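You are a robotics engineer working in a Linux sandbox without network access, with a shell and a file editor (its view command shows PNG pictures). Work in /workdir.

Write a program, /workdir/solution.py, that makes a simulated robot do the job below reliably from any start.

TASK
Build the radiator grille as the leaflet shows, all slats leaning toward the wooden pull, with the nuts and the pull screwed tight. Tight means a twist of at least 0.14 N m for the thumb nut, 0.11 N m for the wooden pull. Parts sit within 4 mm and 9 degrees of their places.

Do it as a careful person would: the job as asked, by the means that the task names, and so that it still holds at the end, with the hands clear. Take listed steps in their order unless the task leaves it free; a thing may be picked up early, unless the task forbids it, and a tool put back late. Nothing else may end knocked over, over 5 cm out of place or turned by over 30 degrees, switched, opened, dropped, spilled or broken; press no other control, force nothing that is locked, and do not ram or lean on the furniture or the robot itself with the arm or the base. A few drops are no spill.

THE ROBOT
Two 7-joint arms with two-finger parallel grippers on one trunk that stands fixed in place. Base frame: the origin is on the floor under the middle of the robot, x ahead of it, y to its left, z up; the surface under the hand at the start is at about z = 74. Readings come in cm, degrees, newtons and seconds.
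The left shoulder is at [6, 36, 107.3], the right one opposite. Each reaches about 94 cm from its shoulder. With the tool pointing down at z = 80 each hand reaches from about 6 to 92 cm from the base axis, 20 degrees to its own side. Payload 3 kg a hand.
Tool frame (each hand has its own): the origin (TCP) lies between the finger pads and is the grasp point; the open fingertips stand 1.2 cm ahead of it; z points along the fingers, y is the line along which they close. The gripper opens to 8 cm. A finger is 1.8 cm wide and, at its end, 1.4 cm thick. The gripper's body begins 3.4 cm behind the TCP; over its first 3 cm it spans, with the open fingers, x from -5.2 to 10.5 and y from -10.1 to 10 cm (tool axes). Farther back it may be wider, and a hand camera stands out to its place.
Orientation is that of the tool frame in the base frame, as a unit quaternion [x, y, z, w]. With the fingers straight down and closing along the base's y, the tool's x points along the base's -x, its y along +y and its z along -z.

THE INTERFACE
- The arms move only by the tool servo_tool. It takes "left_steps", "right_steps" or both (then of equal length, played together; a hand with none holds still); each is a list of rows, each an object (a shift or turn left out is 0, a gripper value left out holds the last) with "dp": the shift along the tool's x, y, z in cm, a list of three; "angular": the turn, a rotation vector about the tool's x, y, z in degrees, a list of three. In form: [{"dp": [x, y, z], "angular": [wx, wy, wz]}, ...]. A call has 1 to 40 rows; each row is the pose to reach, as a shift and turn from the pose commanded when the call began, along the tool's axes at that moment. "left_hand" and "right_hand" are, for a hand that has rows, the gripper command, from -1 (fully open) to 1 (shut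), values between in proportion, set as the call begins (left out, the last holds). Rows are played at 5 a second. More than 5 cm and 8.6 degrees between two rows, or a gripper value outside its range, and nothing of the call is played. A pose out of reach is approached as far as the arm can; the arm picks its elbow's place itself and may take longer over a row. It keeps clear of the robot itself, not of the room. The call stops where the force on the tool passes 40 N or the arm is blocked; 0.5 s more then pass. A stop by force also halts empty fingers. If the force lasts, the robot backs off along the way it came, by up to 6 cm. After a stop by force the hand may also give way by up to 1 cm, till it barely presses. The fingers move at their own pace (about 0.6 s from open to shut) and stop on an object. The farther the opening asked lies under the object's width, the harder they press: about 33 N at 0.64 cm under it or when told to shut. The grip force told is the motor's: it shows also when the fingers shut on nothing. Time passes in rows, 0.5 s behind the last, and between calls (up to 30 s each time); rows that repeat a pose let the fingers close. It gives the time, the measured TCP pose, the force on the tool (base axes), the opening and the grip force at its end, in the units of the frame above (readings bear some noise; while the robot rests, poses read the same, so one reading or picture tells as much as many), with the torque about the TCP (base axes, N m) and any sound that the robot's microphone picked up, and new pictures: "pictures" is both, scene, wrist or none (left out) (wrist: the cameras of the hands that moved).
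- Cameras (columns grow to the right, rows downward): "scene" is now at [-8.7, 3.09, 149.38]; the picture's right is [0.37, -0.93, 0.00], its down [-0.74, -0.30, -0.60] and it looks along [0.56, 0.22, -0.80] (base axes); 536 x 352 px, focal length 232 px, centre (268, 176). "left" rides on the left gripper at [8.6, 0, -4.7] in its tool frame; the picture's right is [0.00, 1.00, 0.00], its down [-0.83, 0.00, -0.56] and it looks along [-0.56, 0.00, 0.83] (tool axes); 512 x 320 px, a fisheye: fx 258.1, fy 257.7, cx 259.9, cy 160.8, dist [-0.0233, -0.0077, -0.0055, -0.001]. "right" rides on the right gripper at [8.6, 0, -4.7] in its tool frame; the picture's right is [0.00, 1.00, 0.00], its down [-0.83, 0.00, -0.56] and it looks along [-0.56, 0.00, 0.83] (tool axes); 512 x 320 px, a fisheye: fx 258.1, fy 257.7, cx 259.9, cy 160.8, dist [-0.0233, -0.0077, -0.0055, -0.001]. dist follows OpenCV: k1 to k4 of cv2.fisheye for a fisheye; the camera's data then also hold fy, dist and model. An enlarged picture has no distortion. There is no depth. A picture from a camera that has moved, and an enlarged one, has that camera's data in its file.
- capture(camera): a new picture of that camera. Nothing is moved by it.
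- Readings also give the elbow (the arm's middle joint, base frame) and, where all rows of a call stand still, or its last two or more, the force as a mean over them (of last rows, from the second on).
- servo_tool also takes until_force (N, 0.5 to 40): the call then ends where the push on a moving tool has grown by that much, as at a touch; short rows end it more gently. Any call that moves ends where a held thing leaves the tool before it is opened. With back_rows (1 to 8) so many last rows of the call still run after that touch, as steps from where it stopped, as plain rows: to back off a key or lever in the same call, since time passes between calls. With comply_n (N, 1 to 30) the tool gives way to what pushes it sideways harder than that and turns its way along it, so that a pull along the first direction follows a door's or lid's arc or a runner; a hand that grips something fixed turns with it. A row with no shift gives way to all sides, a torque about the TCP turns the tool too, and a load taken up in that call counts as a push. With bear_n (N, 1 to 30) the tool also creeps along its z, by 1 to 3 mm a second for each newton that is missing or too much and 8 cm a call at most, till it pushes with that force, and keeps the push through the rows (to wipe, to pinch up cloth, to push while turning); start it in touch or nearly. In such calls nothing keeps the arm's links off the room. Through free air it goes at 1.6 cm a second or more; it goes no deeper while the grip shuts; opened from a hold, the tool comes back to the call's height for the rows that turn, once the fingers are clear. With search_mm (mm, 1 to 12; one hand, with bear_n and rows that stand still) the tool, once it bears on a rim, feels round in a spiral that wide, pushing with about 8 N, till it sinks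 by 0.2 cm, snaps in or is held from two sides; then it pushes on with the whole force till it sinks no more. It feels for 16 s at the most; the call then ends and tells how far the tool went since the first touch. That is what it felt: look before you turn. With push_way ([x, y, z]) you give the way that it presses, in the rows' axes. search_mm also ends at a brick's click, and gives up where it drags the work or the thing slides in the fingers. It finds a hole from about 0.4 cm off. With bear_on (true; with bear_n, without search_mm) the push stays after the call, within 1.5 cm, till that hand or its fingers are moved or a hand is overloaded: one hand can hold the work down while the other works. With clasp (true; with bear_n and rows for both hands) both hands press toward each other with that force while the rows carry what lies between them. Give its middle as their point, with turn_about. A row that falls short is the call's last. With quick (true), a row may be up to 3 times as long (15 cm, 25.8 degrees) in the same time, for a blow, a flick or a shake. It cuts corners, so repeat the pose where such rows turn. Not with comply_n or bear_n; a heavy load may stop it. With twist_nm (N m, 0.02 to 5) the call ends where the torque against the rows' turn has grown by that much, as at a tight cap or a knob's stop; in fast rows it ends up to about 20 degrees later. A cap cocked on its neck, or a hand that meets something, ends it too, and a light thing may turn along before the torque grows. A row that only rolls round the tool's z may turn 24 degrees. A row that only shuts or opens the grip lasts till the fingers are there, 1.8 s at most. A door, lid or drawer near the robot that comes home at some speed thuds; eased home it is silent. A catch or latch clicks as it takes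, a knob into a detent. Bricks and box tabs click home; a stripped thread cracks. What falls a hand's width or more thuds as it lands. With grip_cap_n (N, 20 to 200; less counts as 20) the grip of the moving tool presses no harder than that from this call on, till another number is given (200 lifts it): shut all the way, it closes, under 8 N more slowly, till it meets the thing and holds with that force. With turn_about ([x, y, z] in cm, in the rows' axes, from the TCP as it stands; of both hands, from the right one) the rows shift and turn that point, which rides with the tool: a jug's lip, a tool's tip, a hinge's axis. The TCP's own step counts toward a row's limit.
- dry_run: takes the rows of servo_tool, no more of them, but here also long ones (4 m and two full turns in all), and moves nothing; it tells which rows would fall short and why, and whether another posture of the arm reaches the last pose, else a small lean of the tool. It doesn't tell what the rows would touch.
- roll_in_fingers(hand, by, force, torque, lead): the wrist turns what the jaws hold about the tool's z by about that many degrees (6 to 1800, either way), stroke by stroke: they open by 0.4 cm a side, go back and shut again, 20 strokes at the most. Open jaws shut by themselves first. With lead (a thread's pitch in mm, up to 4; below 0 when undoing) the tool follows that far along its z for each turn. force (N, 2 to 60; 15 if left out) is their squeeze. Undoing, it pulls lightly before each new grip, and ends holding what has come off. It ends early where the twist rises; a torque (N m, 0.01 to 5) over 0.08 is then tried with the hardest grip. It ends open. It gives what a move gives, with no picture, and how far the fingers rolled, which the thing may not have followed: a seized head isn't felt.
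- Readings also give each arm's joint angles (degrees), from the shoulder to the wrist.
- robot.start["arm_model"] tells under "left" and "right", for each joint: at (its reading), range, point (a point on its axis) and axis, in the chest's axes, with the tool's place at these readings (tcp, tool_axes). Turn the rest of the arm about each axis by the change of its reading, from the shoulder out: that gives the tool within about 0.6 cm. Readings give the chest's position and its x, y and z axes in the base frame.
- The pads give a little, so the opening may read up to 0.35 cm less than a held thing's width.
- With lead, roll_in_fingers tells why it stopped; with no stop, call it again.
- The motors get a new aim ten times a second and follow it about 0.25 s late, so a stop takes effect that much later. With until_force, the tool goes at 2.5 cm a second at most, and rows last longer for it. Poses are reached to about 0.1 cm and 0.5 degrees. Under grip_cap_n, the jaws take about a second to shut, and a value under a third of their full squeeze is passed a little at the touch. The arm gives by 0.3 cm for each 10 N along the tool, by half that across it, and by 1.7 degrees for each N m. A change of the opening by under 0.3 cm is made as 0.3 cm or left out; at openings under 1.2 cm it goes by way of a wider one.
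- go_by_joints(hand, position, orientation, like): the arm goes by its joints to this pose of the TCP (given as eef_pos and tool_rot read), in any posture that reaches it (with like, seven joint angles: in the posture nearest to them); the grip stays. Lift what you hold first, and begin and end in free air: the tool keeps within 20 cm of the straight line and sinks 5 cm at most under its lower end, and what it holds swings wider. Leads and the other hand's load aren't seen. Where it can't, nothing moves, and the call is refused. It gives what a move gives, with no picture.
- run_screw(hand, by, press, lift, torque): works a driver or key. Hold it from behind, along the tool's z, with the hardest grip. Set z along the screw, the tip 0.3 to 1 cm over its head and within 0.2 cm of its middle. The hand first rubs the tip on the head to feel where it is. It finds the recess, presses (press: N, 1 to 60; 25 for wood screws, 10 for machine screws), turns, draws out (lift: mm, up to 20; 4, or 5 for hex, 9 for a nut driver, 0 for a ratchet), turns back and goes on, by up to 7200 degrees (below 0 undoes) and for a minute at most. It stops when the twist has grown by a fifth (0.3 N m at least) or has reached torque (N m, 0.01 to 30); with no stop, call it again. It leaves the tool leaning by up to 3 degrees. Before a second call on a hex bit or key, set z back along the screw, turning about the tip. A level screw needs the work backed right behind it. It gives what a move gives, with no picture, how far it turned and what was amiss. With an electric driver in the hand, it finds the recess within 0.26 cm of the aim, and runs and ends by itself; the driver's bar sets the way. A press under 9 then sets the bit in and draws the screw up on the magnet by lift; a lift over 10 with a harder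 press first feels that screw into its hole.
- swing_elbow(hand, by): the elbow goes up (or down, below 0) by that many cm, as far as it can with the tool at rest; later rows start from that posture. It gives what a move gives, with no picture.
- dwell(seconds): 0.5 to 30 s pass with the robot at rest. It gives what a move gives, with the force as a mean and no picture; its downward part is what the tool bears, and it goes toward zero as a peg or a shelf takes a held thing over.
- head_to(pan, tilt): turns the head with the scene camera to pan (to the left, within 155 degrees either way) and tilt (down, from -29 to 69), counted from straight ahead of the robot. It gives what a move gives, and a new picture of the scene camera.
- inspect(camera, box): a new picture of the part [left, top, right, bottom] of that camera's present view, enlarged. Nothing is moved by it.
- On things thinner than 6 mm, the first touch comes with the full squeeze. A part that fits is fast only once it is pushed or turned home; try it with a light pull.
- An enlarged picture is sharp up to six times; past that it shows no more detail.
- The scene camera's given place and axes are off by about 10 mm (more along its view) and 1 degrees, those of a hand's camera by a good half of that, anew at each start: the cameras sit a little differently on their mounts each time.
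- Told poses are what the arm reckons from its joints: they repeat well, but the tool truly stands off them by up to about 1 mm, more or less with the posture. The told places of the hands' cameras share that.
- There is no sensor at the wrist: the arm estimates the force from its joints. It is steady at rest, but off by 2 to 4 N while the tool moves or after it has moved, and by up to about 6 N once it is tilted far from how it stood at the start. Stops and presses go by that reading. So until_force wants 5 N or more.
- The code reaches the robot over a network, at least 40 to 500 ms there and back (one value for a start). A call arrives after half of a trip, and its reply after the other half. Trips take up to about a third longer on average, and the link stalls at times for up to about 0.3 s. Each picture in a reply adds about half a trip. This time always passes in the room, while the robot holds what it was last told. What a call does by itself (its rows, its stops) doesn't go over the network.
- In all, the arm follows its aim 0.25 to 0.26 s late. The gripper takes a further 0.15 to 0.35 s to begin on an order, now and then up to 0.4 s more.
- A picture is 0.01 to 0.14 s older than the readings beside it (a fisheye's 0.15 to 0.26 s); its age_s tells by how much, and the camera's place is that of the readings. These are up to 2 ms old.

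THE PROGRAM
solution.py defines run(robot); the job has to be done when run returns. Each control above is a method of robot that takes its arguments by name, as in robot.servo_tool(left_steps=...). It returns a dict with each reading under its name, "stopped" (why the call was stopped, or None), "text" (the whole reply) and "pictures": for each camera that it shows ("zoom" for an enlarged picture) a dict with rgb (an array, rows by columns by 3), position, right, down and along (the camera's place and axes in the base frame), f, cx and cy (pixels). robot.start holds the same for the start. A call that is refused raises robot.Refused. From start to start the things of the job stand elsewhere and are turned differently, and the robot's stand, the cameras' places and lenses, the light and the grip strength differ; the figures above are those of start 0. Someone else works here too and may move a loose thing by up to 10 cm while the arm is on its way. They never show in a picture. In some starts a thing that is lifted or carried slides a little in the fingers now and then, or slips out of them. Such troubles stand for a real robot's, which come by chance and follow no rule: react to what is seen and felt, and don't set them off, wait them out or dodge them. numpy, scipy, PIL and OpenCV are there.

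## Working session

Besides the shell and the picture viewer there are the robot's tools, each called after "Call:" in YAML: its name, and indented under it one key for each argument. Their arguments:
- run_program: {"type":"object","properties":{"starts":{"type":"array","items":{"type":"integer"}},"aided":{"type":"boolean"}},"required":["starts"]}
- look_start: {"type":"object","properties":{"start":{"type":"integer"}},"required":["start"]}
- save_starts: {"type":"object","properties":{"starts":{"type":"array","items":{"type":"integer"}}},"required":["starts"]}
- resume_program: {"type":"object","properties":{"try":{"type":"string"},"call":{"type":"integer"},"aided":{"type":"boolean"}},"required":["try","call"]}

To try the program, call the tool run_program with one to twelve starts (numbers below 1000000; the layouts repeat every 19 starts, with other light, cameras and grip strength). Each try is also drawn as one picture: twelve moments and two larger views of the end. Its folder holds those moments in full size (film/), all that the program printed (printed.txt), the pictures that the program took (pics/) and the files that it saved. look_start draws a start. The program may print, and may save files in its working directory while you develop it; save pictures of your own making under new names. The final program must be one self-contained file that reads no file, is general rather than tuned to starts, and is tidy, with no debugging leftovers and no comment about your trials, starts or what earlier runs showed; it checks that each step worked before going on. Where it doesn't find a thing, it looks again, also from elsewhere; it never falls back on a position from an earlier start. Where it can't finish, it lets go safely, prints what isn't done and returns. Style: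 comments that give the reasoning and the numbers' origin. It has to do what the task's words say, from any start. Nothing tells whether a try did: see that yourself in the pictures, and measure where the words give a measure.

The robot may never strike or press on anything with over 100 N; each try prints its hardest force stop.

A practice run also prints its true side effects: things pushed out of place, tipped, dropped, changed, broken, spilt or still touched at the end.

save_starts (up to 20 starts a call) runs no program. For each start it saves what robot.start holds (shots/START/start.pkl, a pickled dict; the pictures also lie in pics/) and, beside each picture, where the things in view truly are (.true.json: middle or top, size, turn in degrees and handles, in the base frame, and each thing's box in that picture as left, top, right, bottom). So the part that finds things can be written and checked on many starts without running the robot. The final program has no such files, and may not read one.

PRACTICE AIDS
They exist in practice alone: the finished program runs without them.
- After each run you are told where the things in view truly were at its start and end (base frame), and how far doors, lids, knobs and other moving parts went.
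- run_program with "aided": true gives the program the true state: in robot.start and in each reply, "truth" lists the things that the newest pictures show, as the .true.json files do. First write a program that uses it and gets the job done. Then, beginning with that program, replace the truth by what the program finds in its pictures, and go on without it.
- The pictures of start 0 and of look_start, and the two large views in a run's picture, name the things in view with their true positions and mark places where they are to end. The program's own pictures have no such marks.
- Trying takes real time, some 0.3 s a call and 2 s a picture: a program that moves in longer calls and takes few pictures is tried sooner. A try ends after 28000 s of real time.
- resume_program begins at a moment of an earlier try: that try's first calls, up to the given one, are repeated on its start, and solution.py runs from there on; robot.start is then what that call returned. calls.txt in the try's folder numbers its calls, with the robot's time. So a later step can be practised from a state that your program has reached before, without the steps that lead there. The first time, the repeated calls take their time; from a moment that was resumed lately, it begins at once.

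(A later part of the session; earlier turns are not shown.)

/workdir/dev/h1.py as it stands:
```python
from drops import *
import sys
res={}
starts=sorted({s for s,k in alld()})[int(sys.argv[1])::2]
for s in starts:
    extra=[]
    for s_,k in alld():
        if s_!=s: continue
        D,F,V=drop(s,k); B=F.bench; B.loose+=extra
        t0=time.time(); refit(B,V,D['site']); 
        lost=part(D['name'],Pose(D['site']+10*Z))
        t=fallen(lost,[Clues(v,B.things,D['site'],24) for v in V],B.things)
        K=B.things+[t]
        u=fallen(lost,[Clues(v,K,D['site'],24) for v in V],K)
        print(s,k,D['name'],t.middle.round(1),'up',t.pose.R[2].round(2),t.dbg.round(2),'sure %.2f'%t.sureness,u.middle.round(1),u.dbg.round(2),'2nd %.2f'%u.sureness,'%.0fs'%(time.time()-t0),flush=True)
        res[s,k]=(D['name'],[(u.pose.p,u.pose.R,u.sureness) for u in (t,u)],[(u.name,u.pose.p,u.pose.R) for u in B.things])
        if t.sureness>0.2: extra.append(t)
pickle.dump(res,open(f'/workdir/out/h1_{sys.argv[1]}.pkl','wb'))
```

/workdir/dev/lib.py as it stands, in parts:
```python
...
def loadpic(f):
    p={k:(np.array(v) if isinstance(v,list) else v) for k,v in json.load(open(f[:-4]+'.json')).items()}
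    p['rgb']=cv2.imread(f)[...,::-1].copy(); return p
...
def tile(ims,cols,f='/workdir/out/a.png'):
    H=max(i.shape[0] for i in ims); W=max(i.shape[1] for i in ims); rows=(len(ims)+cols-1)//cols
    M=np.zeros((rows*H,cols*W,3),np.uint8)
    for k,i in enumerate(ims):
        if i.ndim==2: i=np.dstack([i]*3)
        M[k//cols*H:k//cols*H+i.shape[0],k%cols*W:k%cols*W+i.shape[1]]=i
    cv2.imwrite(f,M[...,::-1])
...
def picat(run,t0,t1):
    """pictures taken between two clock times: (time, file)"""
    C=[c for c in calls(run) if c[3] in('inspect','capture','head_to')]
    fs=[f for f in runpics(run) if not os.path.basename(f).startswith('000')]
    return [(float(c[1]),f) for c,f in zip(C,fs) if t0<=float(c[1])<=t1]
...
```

```bash
cd /workdir/runs; sed -n '165,200p' 028_start57/log.txt | cut -c1-200; echo; sed -n '186,225p' 028_start38/log.txt | cut -c1-200; echo; sed -n '108,125p' 028_start65/log.txt | cut -c1-200
```

```text
  sight nut 0.84 [85.42  3.34 74.  ] 0.77 moved [0.07 0.  ]
   [servo_tool 1312s] stopped in row 12 (right hand): the force on the tool changed by as much as was asked; the commanded pose now lies on the row's line, as far along as the tool got
  dragged [-5.  0.  0.] [ 3.8 -0.1  2.7]
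  sight pull 0.77 [69.29  8.85 75.1 ] 85.44 moved [0.35 0.2 ]
seek 1 nut from [80.42  3.34 74.65] found [80.35  3.28 74.55] up [-0.  0.  1.] [ inf 0.79 0.79 0.85] sure 0.58
somehow left nut [80.35  3.28 74.55] up [-0.  0.  1.] tool z [ 0.42  0.39 -0.82] width 2.19 then False toll 14.53 cost 16.78
  sight nut 0.94 [80.32  3.41 73.9 ] 2.29 moved [0.13 0.  ]
  sight nut 0.67 [80.28  3.28 73.9 ] 2.29 moved [0.13 0.  ]
set down nut [48.  -6.  73.9] -144.86 tool z [-0.15 -0.55 -0.82] cost 8.14 2
   refused 2 [ 42.1  53.4  -9.9  70.2 -33.1  54.4 -82. ] [ 23.1   18.08   8.93 128.27  56.71  37.58  59.  ]
   [servo_tool 1384s] stopped in row 13 (left hand): the force on the tool changed by as much as was asked; the commanded pose now lies on the row's line, as far along as the tool got
  sight stand 0.95 [49.45 -0.4  74.  ] 0.24 moved [0.14 0.02]
seek 2 nut from [48.   -6.   74.55] found [47.95 -5.93 74.55] up [ 0. -0.  1.] [ inf 0.76 0.77 0.71] sure 0.49
choose left nut [47.95 -5.93 73.9 ] -145 place [47.67 42.17 79.2 ] -97 cost 6.63
  sight nut 0.99 [47.92 -6.13 73.9 ] 31.2 moved [0.21 3.8 ]
  sight nut 0.83 [47.99 -6.13 73.9 ] 31.2 moved [0.08 0.  ]
  load 0.95 0.87 frame moved [0.37 0.06] 0.14 slid [-0.1   0.   -0.04] [0.01 0.55 0.  ]
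   [servo_tool 1445s] stopped in row 10 (left hand): the force on the tool changed by as much as was asked; the commanded pose now lies on the row's line, as far along as the tool got
  short 0.34 [-1.8 -0.3  0.8]
   [servo_tool 1452s] stopped in row 6 (left hand): the force on the tool changed by as much as was asked; the commanded pose now lies on the row's line, as far along as the tool got
  short -0.06 [-2.1 -1.2  0.3]
  confirm 1 0.95 [-0.19  0.04 -0.13] 0.33 off 0.24
  turns 5.8 stroke 170.0 1467.0
   [roll_in_fingers 1554s] fingers rolled: 170.0 | strokes: 2
   [roll_in_fingers 1567s] fingers rolled: 170.0 | strokes: 2
   [roll_in_fingers 1589s] fingers rolled: 170.0 | strokes: 3
   [roll_in_fingers 1605s] fingers rolled: 2.0 | strokes: 2 | stopped: the twist at the wrist rose to the torque asked for
  confirm 1 0.91 [-0.05  0.07 -0.1 ] 0.26 off 0.13
somehow left pull [69.48 11.17 75.31] up [-1.   -0.    0.09] tool z [-0.  0. -1.] width 4.67 then False toll 10.65 cost 10.87
  sight pull 0.74 [69.31  8.9  75.1 ] 84.71 moved [0.05 0.73]
  sight pull 0.67 [69.31  8.91 75.1 ] 84.65 moved [0.   0.05]
set down pull [ 51.98 -11.15  75.09] 73.15 tool z [-0.04  0.08 -1.  ] cost 40.08 65
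   [servo_tool 1637s] stopped in row 13 (left hand): the force on the tool changed by as much as was asked; the commanded pose now lies on the row's line, as far along as the tool got
  sight stand 0.97 [49.42 -0.39 74.  ] 0.21 moved [0.03 0.03]
seek 3 pull from [ 54.  -10.   75.3] found [54.01 -9.92 75.3 ] up [-0.99  0.09  0.09] [ inf 0.89 0.65 0.92] sure 0.56
somehow left pull [54.01 -9.92 75.3 ] up [-0.99  0.09  0.09] tool z [ 0. -0. -1.] width 2.19 then False toll 10.65 cost 10.75

   [roll_in_fingers 1607s] fingers rolled: 170.0 | strokes: 2
   [roll_in_fingers 1636s] fingers rolled: 129.0 | strokes: 4 | stopped: the twist at the wrist rose to the torque asked for
  confirm 1 0.82 [-0.   -0.01  0.01] 0.12 off 0.01
  confirm 2 0.77 [ 0.03  0.01 -0.04] 1.06 off 0.06
somehow left pull [69.78 11.39 75.31] up [-1.   -0.    0.09] tool z [ 0.  0. -1.] width 4.67 then False toll 10.65 cost 10.96
  sight pull 0.86 [69.34  9.05 75.1 ] 84.4 moved [0.21 0.3 ]
  sight pull 0.72 [69.31  9.02 75.1 ] 84.35 moved [0.04 0.05]
set down pull [50.32  4.   75.1 ] -171.4 tool z [ 0.   -0.02 -1.  ] cost 4.27 2
   [servo_tool 1673s] stopped in row 13 (left hand): the force on the tool changed by as much as was asked; the commanded pose now lies on the row's line, as far along as the tool got
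  sight stand 0.95 [49.46 -0.43 74.  ] 0.24 moved [0.14 0.03]
seek 4 pull from [48.    4.   75.31] found [47.95  4.22 75.31] up [-1.    0.02  0.09] [0.41 0.89 0.63 0.9 ] sure 0.53
somehow right pull [47.95  4.22 75.31] up [-1.    0.02  0.09] tool z [ 0.   -0.02 -1.  ] width 2.2 then True toll 0.0 cost 3.8
  sight pull 0.94 [50.46  4.37 75.1 ] -166.89 moved [0.22 0.4 ]
  sight pull 0.77 [50.46  4.39 75.1 ] -167.02 moved [0.02 0.13]
hand over [54.  0. 90.] cost 0.95
  load 0.93 1 frame moved [0. 0.] 0.0 slid [-0.45 -0.12  0.22] [ 0.    2.15 -0.01]
  load 0.9 0.91 frame moved [ 0.08 -0.06] -0.01 slid [-0.34 -0.17  0.34] [0.   1.94 0.01]
  short -0.18 [-1.6 -0.4  7.2]
  confirm 1 0.88 [-0.1   0.05 -0.24] 0.85 off 0.27
  turns 7.3 stroke 170.0 1784.1
   [roll_in_fingers 1871s] fingers rolled: 170.0 | strokes: 2
   [roll_in_fingers 1883s] fingers rolled: 170.0 | strokes: 2
   [roll_in_fingers 1904s] fingers rolled: 107.0 | strokes: 3 | stopped: the twist at the wrist rose to the torque asked for
  confirm 1 0.88 [ 0.09  0.05 -0.2 ] 0.26 off 0.22

somehow left slat [27.43 48.68 75.8 ] up [0. 0. 1.] tool z [ 0.05  0.25 -0.97] width 0.6 then False toll 12.6 cost 18.55
  sight slat 0.84 [26.78 47.38 74.6 ] 78.06 moved [1.45 0.16]
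  sight slat 0.96 [26.73 47.02 74.6 ] 78.08 moved [0.37 0.02]
set down slat [40.   -0.01 74.04] 90.01 tool z [ 0.    0.26 -0.97] cost 1.49 2
   refused 2 [ 44.7 -10.4 -35.8 168.6 130.3 -28.  -46.5] [   9.6    13.36   24.91  136.01   17.21   41.19 -151.87]
   refused 1 [ 44.7 -10.4 -35.8 168.6 130.3 -28.  -46.5] [ 27.15   1.48  -5.45 152.31  73.76   6.6  -99.19]
   [servo_tool 599s] stopped in row 12 (left hand): the force on the tool changed by as much as was asked; the commanded pose now lies on the row's line, as far along as the tool got
seek 2 slat from [40.    0.   75.24] found [39.86 -0.19 75.21] up [-0. -0.  1.] [0.79 0.95 0.75 0.83] sure 0.65
choose left slat [39.86 -0.2  74.01] 90 place [54.1 -2.3 76.1] -178 cost 3.86
  sight slat 0.98 [39.9  -0.2  74.01] -89.91 moved [0.04 0.03]
  sight slat 0.89 [39.88 -0.19 74.01] -89.9 moved [0.02 0.  ]
  load 0.88 0.89 frame moved [-0.03 -0.06] 0.03 slid [ 0.11 -0.    0.09] [ 0.02  0.39 -0.02]
  early 0.1 short 0.05
  confirm 1 0.9 [ 0.02 -0.05 -0.07] 1.35 off 0.15
choose left strip [ 43.17 -18.57  75.2 ] 3 place [46.18  9.7  78.4 ] 92 cost 5.35
  sight strip 0.9 [ 42.9  -18.56  75.2 ] -177.29 moved [0.27 0.16]
  sight strip 1.0 [ 42.92 -18.55  75.2 ] -177.28 moved [0.02 0.01]
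  load 0.98 0.98 frame moved [0.18 0.05] 0.16 slid [ 0.12 -0.08  0.04] [-0.    0.32 -0.05]
```

```bash
cd /workdir/dev; sed -n 1,70p lib.py; sed -n 1,40p truth.py
```

```text
import glob, json, pickle, os
_src=''.join(open(f).read() for f in sorted(glob.glob('/workdir/dev/src/*.py')))
open('/tmp/_all.py','w').write(_src)
exec(compile(_src,'/tmp/_all.py','exec'))
np.set_printoptions(precision=3,suppress=True,linewidth=170)
def loadpic(f):
    p={k:(np.array(v) if isinstance(v,list) else v) for k,v in json.load(open(f[:-4]+'.json')).items()}
    p['rgb']=cv2.imread(f)[...,::-1].copy(); return p
def overlay(view,things,sc=2,gain=1.0,others=(),rot=False):
    im=(255*np.clip(view.rgb*gain/255.,0,1)**0.7).astype(np.uint8)
    im=cv2.resize(im,None,fx=sc,fy=sc,interpolation=cv2.INTER_CUBIC)
    for t in things:
        e=Edges(view,t,[o for o in (*things,*others) if o is not t])
        if not len(e.points): continue
        px=view.project(t.pose.at(e.points))
        for u in (px+0.5)*sc-0.5:
            cv2.circle(im,(int(round(u[0]*8)),int(round(u[1]*8))),6,(0,255,255),-1,cv2.LINE_AA,3)
    return im[::-1,::-1].copy() if rot else im
def plane(view,pose,ur,vr,s,gain=1,grid=1):
    us=np.arange(ur[0],ur[1]-1e-6,1/s); vs=np.arange(vr[1],vr[0]+1e-6,-1/s)
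    P=np.stack([*np.meshgrid(us,vs),np.zeros((len(vs),len(us)))],-1)
    im=cv2.remap(view.rgb,view.project(pose.at(P)).astype(np.float32),None,cv2.INTER_CUBIC)
    im=(255*np.clip(im/255.*gain,0,1)**0.7).astype(np.uint8).copy()
    if grid:
        for u in np.arange(np.ceil(ur[0]/grid)*grid,ur[1],grid):
            x=int(round((u-ur[0])*s)); cv2.line(im,(x,0),(x,8),(255,255,0),1); cv2.putText(im,'%g'%u,(x+1,20),0,0.4,(255,255,0),1)
            for v in np.arange(np.ceil(vr[0]/grid)*grid,vr[1],grid):
                y=int(round((vr[1]-v)*s)); cv2.circle(im,(x,y),1,(0,255,255),-1)
        for v in np.arange(np.ceil(vr[0]/grid)*grid,vr[1],grid):
            y=int(round((vr[1]-v)*s)); cv2.putText(im,'%g'%v,(1,y),0,0.4,(255,255,0),1)
    return im
def tile(ims,cols,f='/workdir/out/a.png'):
    H=max(i.shape[0] for i in ims); W=max(i.shape[1] for i in ims); rows=(len(ims)+cols-1)//cols
    M=np.zeros((rows*H,cols*W,3),np.uint8)
    for k,i in enumerate(ims):
        if i.ndim==2: i=np.dstack([i]*3)
        M[k//cols*H:k//cols*H+i.shape[0],k%cols*W:k%cols*W+i.shape[1]]=i
    cv2.imwrite(f,M[...,::-1])
class Rb: pass
def state(path):
    return undump(open(path,'rb'),Rb())
def runpics(run):
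    return sorted(glob.glob(f'/workdir/runs/{run}/pics/*.png'))
def plot(B,f='/workdir/out/a.png',s=8):
    im=np.full((80*s,125*s,3),255,np.uint8)
    def dots(p,c,r):
        for x,y in p[:,:2]: cv2.circle(im,(int((80-y)*s),int((95-x)*s)),r,c,-1)
    dots(B.clutter,(0,0,255),2)
    for t in B.things: dots(t.pose.at(t.shape.points) if len(t.shape.points) else corners_of([t]),(0,0,0),0)
    cv2.imwrite(f,im)
def sceneviews(run,F,k=1):
    """k-th overview of a run"""
    V=[];fs=[f for f in runpics(run) if 'zoom' in f]
    for f in fs:
        P=loadpic(f)
        if P['position'][2]>140: V.append(View(P,F.body.mount,[a.at_home for a in F.body.arms]))
    return V[4*k:4*k+4] if k>=0 else V[-4:]
def runpics(run):
    return sorted(glob.glob(f'/workdir/runs/{run}/pics/*.png'),key=lambda f:int(os.path.basename(f).split('_')[0]))
def calls(run):
    return [l.split() for l in open(f'/workdir/runs/{run}/calls.txt') if l[0].isdigit()]
def picat(run,t0,t1):
    """pictures taken between two clock times: (time, file)"""
    C=[c for c in calls(run) if c[3] in('inspect','capture','head_to')]
    fs=[f for f in runpics(run) if not os.path.basename(f).startswith('000')]
    return [(float(c[1]),f) for c,f in zip(C,fs) if t0<=float(c[1])<=t1]
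def pk(run,pre='t'):
    return sorted(glob.glob(f'/workdir/runs/{run}/{pre}[0-9]*.pkl'),key=lambda f:int(os.path.basename(f)[1:-4]))
from lib import *
def truth(s):
    T={}
    for c in ('scene','left','right'):
        for t in json.load(open(f'/workdir/shots/{s}/pics/000_{c}.true.json'))['things']: T[(t['name'],tuple(t['centre']))]=t
    out={}
    for t in T.values():
        n={'grille frame':'frame','slotted rail':'rail','cover strip':'strip','louvre slat':'slat'}[t['name']]
        out.setdefault(n,[]).append(flat(t['centre'][0],t['centre'][1],t['foot_top_z'][0],t['yaw']+(90 if n=='slat' else 0)))
    return out
```

```bash
cd /workdir/dev; ./r <<'E'
P=picat('028_start38',1335,1400); print([(t,os.path.basename(f)) for t,f in P])
ims=[(255*(loadpic(f)['rgb']/255.)**0.7).astype(np.uint8) for t,f in P[:3]]
P=picat('028_start46',735,768); print([(t,os.path.basename(f)) for t,f in P])
ims+=[(255*(loadpic(f)['rgb']/255.)**0.7).astype(np.uint8) for t,f in P[:6]]
tile([cv2.resize(i,(512,320)) for i in ims],3)
E
grep -n -A22 "^13[45][0-9] right travel" /workdir/runs/028_start38/trace.txt | cut -c1-200 | head -40
```

```text
[(1335.3, '724_left.png'), (1365.4, '729_zoom.png'), (1369.8, '732_right.png'), (1370.3, '733_right.png'), (1378.7, '738_zoom.png'), (1379.1, '739_zoom.png'), (1379.5, '740_zoom.png'), (1379.9, '741_zoom.png'), (1386.6, '744_zoom.png'), (1392.4, '748_zoom.png'), (1397.8, '752_zoom.png')]
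[(737.4, '505_zoom.png'), (740.3, '508_left.png'), (751.0, '514_left.png'), (762.0, '522_left.png'), (766.9, '525_left.png'), (767.6, '526_left.png')]
687:1359 right travel [76.98 -8.01 89.6 ] cost 6.774575092761891 [[-2. 44. 29. 94. 78. 12. 65.]]
688-1364    servo 1 [76.95 -8.   89.6 ] err [-0.03  0.01  0.  ] [ 0.17 -0.17 -0.01] F [-1.6 -1.4  1.8] w 0.0 34.8
689-  sight nut 0.98 [85.55  3.5  74.  ] 1.15 moved [0.01 1.02]
690-1368    servo 9 [84.14  1.56 78.1 ] err [0.   0.02 0.01] [-0.05 -0.05 -0.13] F [-2.3 -2.4  1.3] w 0.0 35.0
691-  sight nut 0.27 [85.25  3.2  74.  ] 1.15 moved [0.43 0.  ]
692-TROUBLE 1369.5 the nut isn't where it was seen
693-1372    servo 2 [82.75 -0.4  79.85] err [ 0.01  0.01 -0.04] [-0.17  0.04 -0.25] F [-3.  -1.9  1.7] w 0.0 35.3
694-1374    servo 8 [76.47 -9.16 88.01] err [-0.01 -0.01  0.01] [-0.14  0.06 -0.06] F [-0.9 -0.5 -0.3] w 0.0 34.8
695-1374 right travel [ 48. -36. 124.] cost 0.9827764956451298 [[ -3. -25.   3. 119.   1.  86.  -1.]]
696-survey: grille 0.94 [53.51 25.87 74.  ] -96.81
697-survey: gone [('nut', array([86.,  4., 75.]))]
698-1378 left travel [75.92  9.57 88.  ] cost 1.6575232273362184 [[ 14.  40.   7.  99.   4.  17. -17.]]
699-1386 left travel [78.87 -0.8  90.31] cost 0.7662328103224478 [[26. 49.  6. 81.  8. 37. 12.]
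700- [31. 64. -6. 44. -4. 68. 63.]]
701-1392 left travel [75.02  7.81 88.  ] cost 0.7836644470974579 [[ 33.  54.  -1.  70.   6.  46.  35.]
702- [ 20.  39.   3. 100.  -4.  16.   3.]]
703-seek 2 nut from [85.55  3.5  74.65] found [80.49  2.29 74.55] up [0. 0. 1.] [0.53 0.9  0.79 0.76] sure 0.62
704-somehow right nut [80.49  2.29 74.55] up [0. 0. 1.] tool z [ 0.16  0.2  -0.97] width 2.2 then False toll 13.2 cost 15.52
705-1398 left travel [ 48.  36. 124.] cost 0.6560188400795537 [[  3. -25.  -3. 119.  -1.  86.   1.]]
706-1409 right travel [77.29 -1.81 87.48] cost 3.2534922413937784 [[ 20.  51.   6.  75.   4.  41. -31.]]
707-1414    servo 1 [77.32 -1.77 87.5 ] err [0.03 0.04 0.02] [0.12 0.1  0.09] F [-2.2 -0.5  1.4] w 3.0 0.0
708-  sight nut 0.98 [80.69  2.39 73.9 ] 176.87 moved [0.23 3.14]
709-1417    servo 6 [80.26  1.89 78.23] err [-0.01 -0.01  0.02] [0.02 0.24 0.02] F [-2.2 -1.3  1.5] w 3.0 0.0
```

View /workdir/out/a.png

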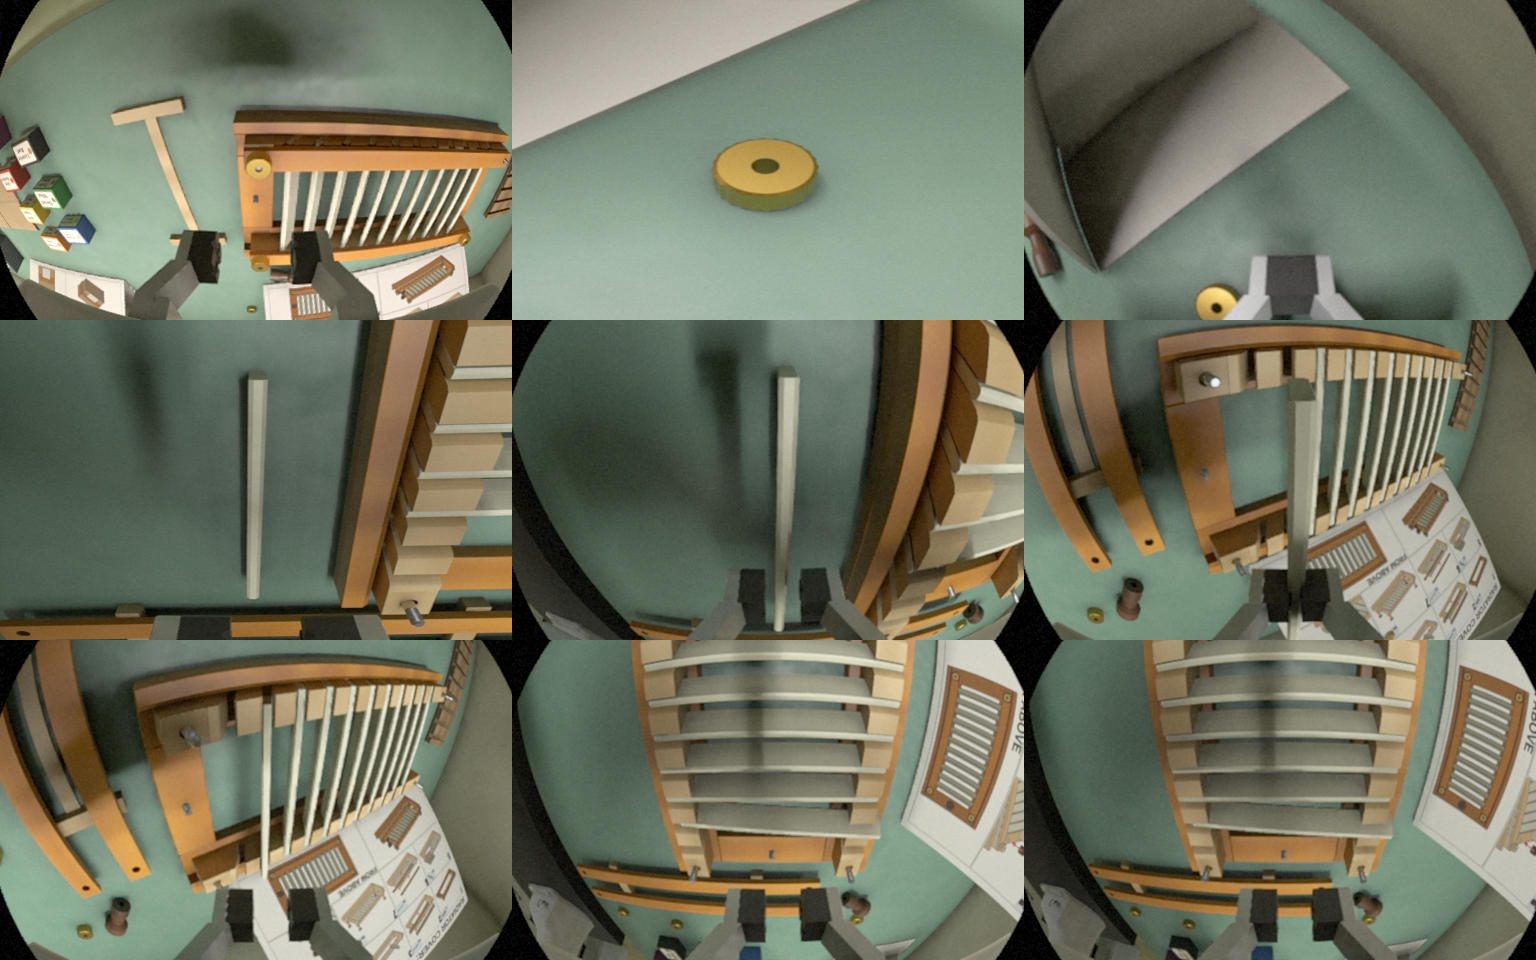

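```bash
cd /workdir/dev; ./r <<'E'
P=picat('028_start46',990,1035); print([(t,os.path.basename(f)) for t,f in P])
ims=[(255*(loadpic(f)['rgb']/255.)**0.7).astype(np.uint8) for t,f in P]
print([i.shape for i in ims])
tile([cv2.resize(i,(768,480)) for i in [ims[k] for k in (0,1,7,8,9,10)]],2)
E
```

```text
[(995.9, '675_left.png'), (1000.5, '678_left.png'), (1000.9, '679_left.png'), (1006.9, '684_zoom.png'), (1007.0, '685_zoom.png'), (1007.2, '686_zoom.png'), (1007.4, '687_zoom.png'), (1013.2, '690_zoom.png'), (1017.5, '693_zoom.png'), (1022.3, '696_zoom.png'), (1025.8, '699_zoom.png')]
[(320, 512, 3), (320, 512, 3), (320, 512, 3), (352, 536, 3), (352, 536, 3), (352, 536, 3), (352, 536, 3), (512, 512, 3), (512, 512, 3), (512, 512, 3), (512, 512, 3)]
```

View /workdir/out/a.png

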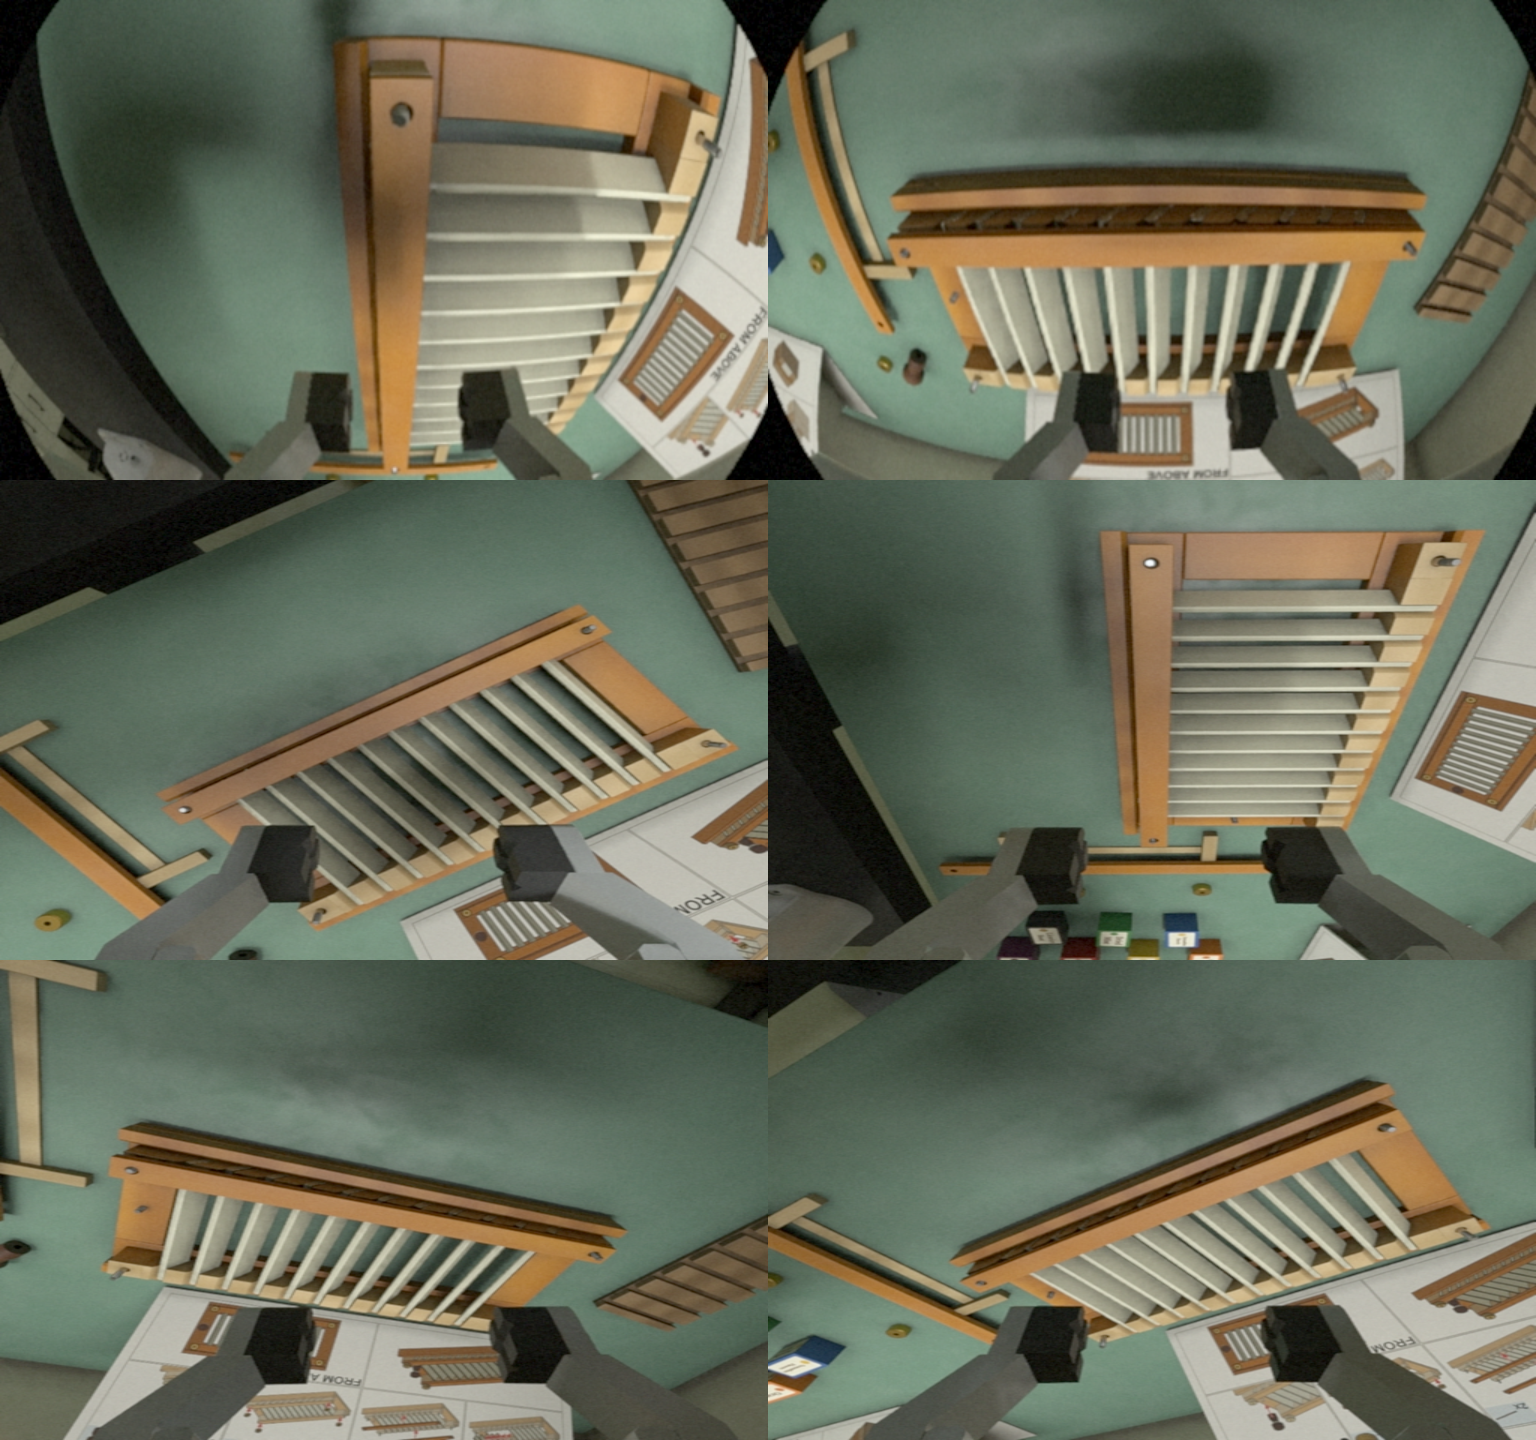

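```bash
cd /workdir/dev; (python3 h1.py 1 > /workdir/out/h1_1.txt 2>&1 &); awk '{for(i=1;i<=NF;i++){if($i=="sure")s=$(i+1); if($i=="2nd")t=$(i+1)}; a[$3]=a[$3]" "s; b[$3]=b[$3]" "t} END{for(k in a){print k,"true",a[k]; print k,"2nd ",b[k]}}' /workdir/out/h1_0.txt; grep -h "^seek" /workdir/runs/028*/log.txt | awk '{print $3,$NF}' | sort | tr '\n' ';'
```

```text
pull true  0.50 0.41 0.45 0.43 0.34 0.35
pull 2nd   0.10 0.20 0.16 0.08 0.08 0.12
slat true  0.50 0.60 0.51 0.66 0.68 0.55 0.58 0.64 0.59 0.48 0.69 0.49 0.54 0.60 0.23
slat 2nd   0.20 0.24 0.36 0.34 0.37 0.50 0.31 0.24 0.59 0.28 0.38 0.27 0.29 0.30 0.23
strip true  0.66 0.64 0.56 0.55 0.56
strip 2nd   0.41 0.23 0.01 0.03 0.47
nut true  0.56 0.46 0.48 0.49 0.62 0.48 0.53 0.47 0.46 0.59 0.51 0.66
nut 2nd   0.09 0.20 0.18 0.27 0.14 0.18 0.26 0.14 0.09 0.18 0.40 0.11
rail true  0.62 0.64 0.48 0.46
rail 2nd   0.20 0.48 0.20 0.08
nut 0.47;nut 0.49;nut 0.58;nut 0.62;pull 0.43;pull 0.51;pull 0.53;pull 0.56;pull 0.56;pull 0.57;slat 0.39;slat 0.42;slat 0.56;slat 0.64;slat 0.65;slat 0.67;slat 0.67;slat 0.69;slat 0.7;slat 0.72;strip 0.49;
```

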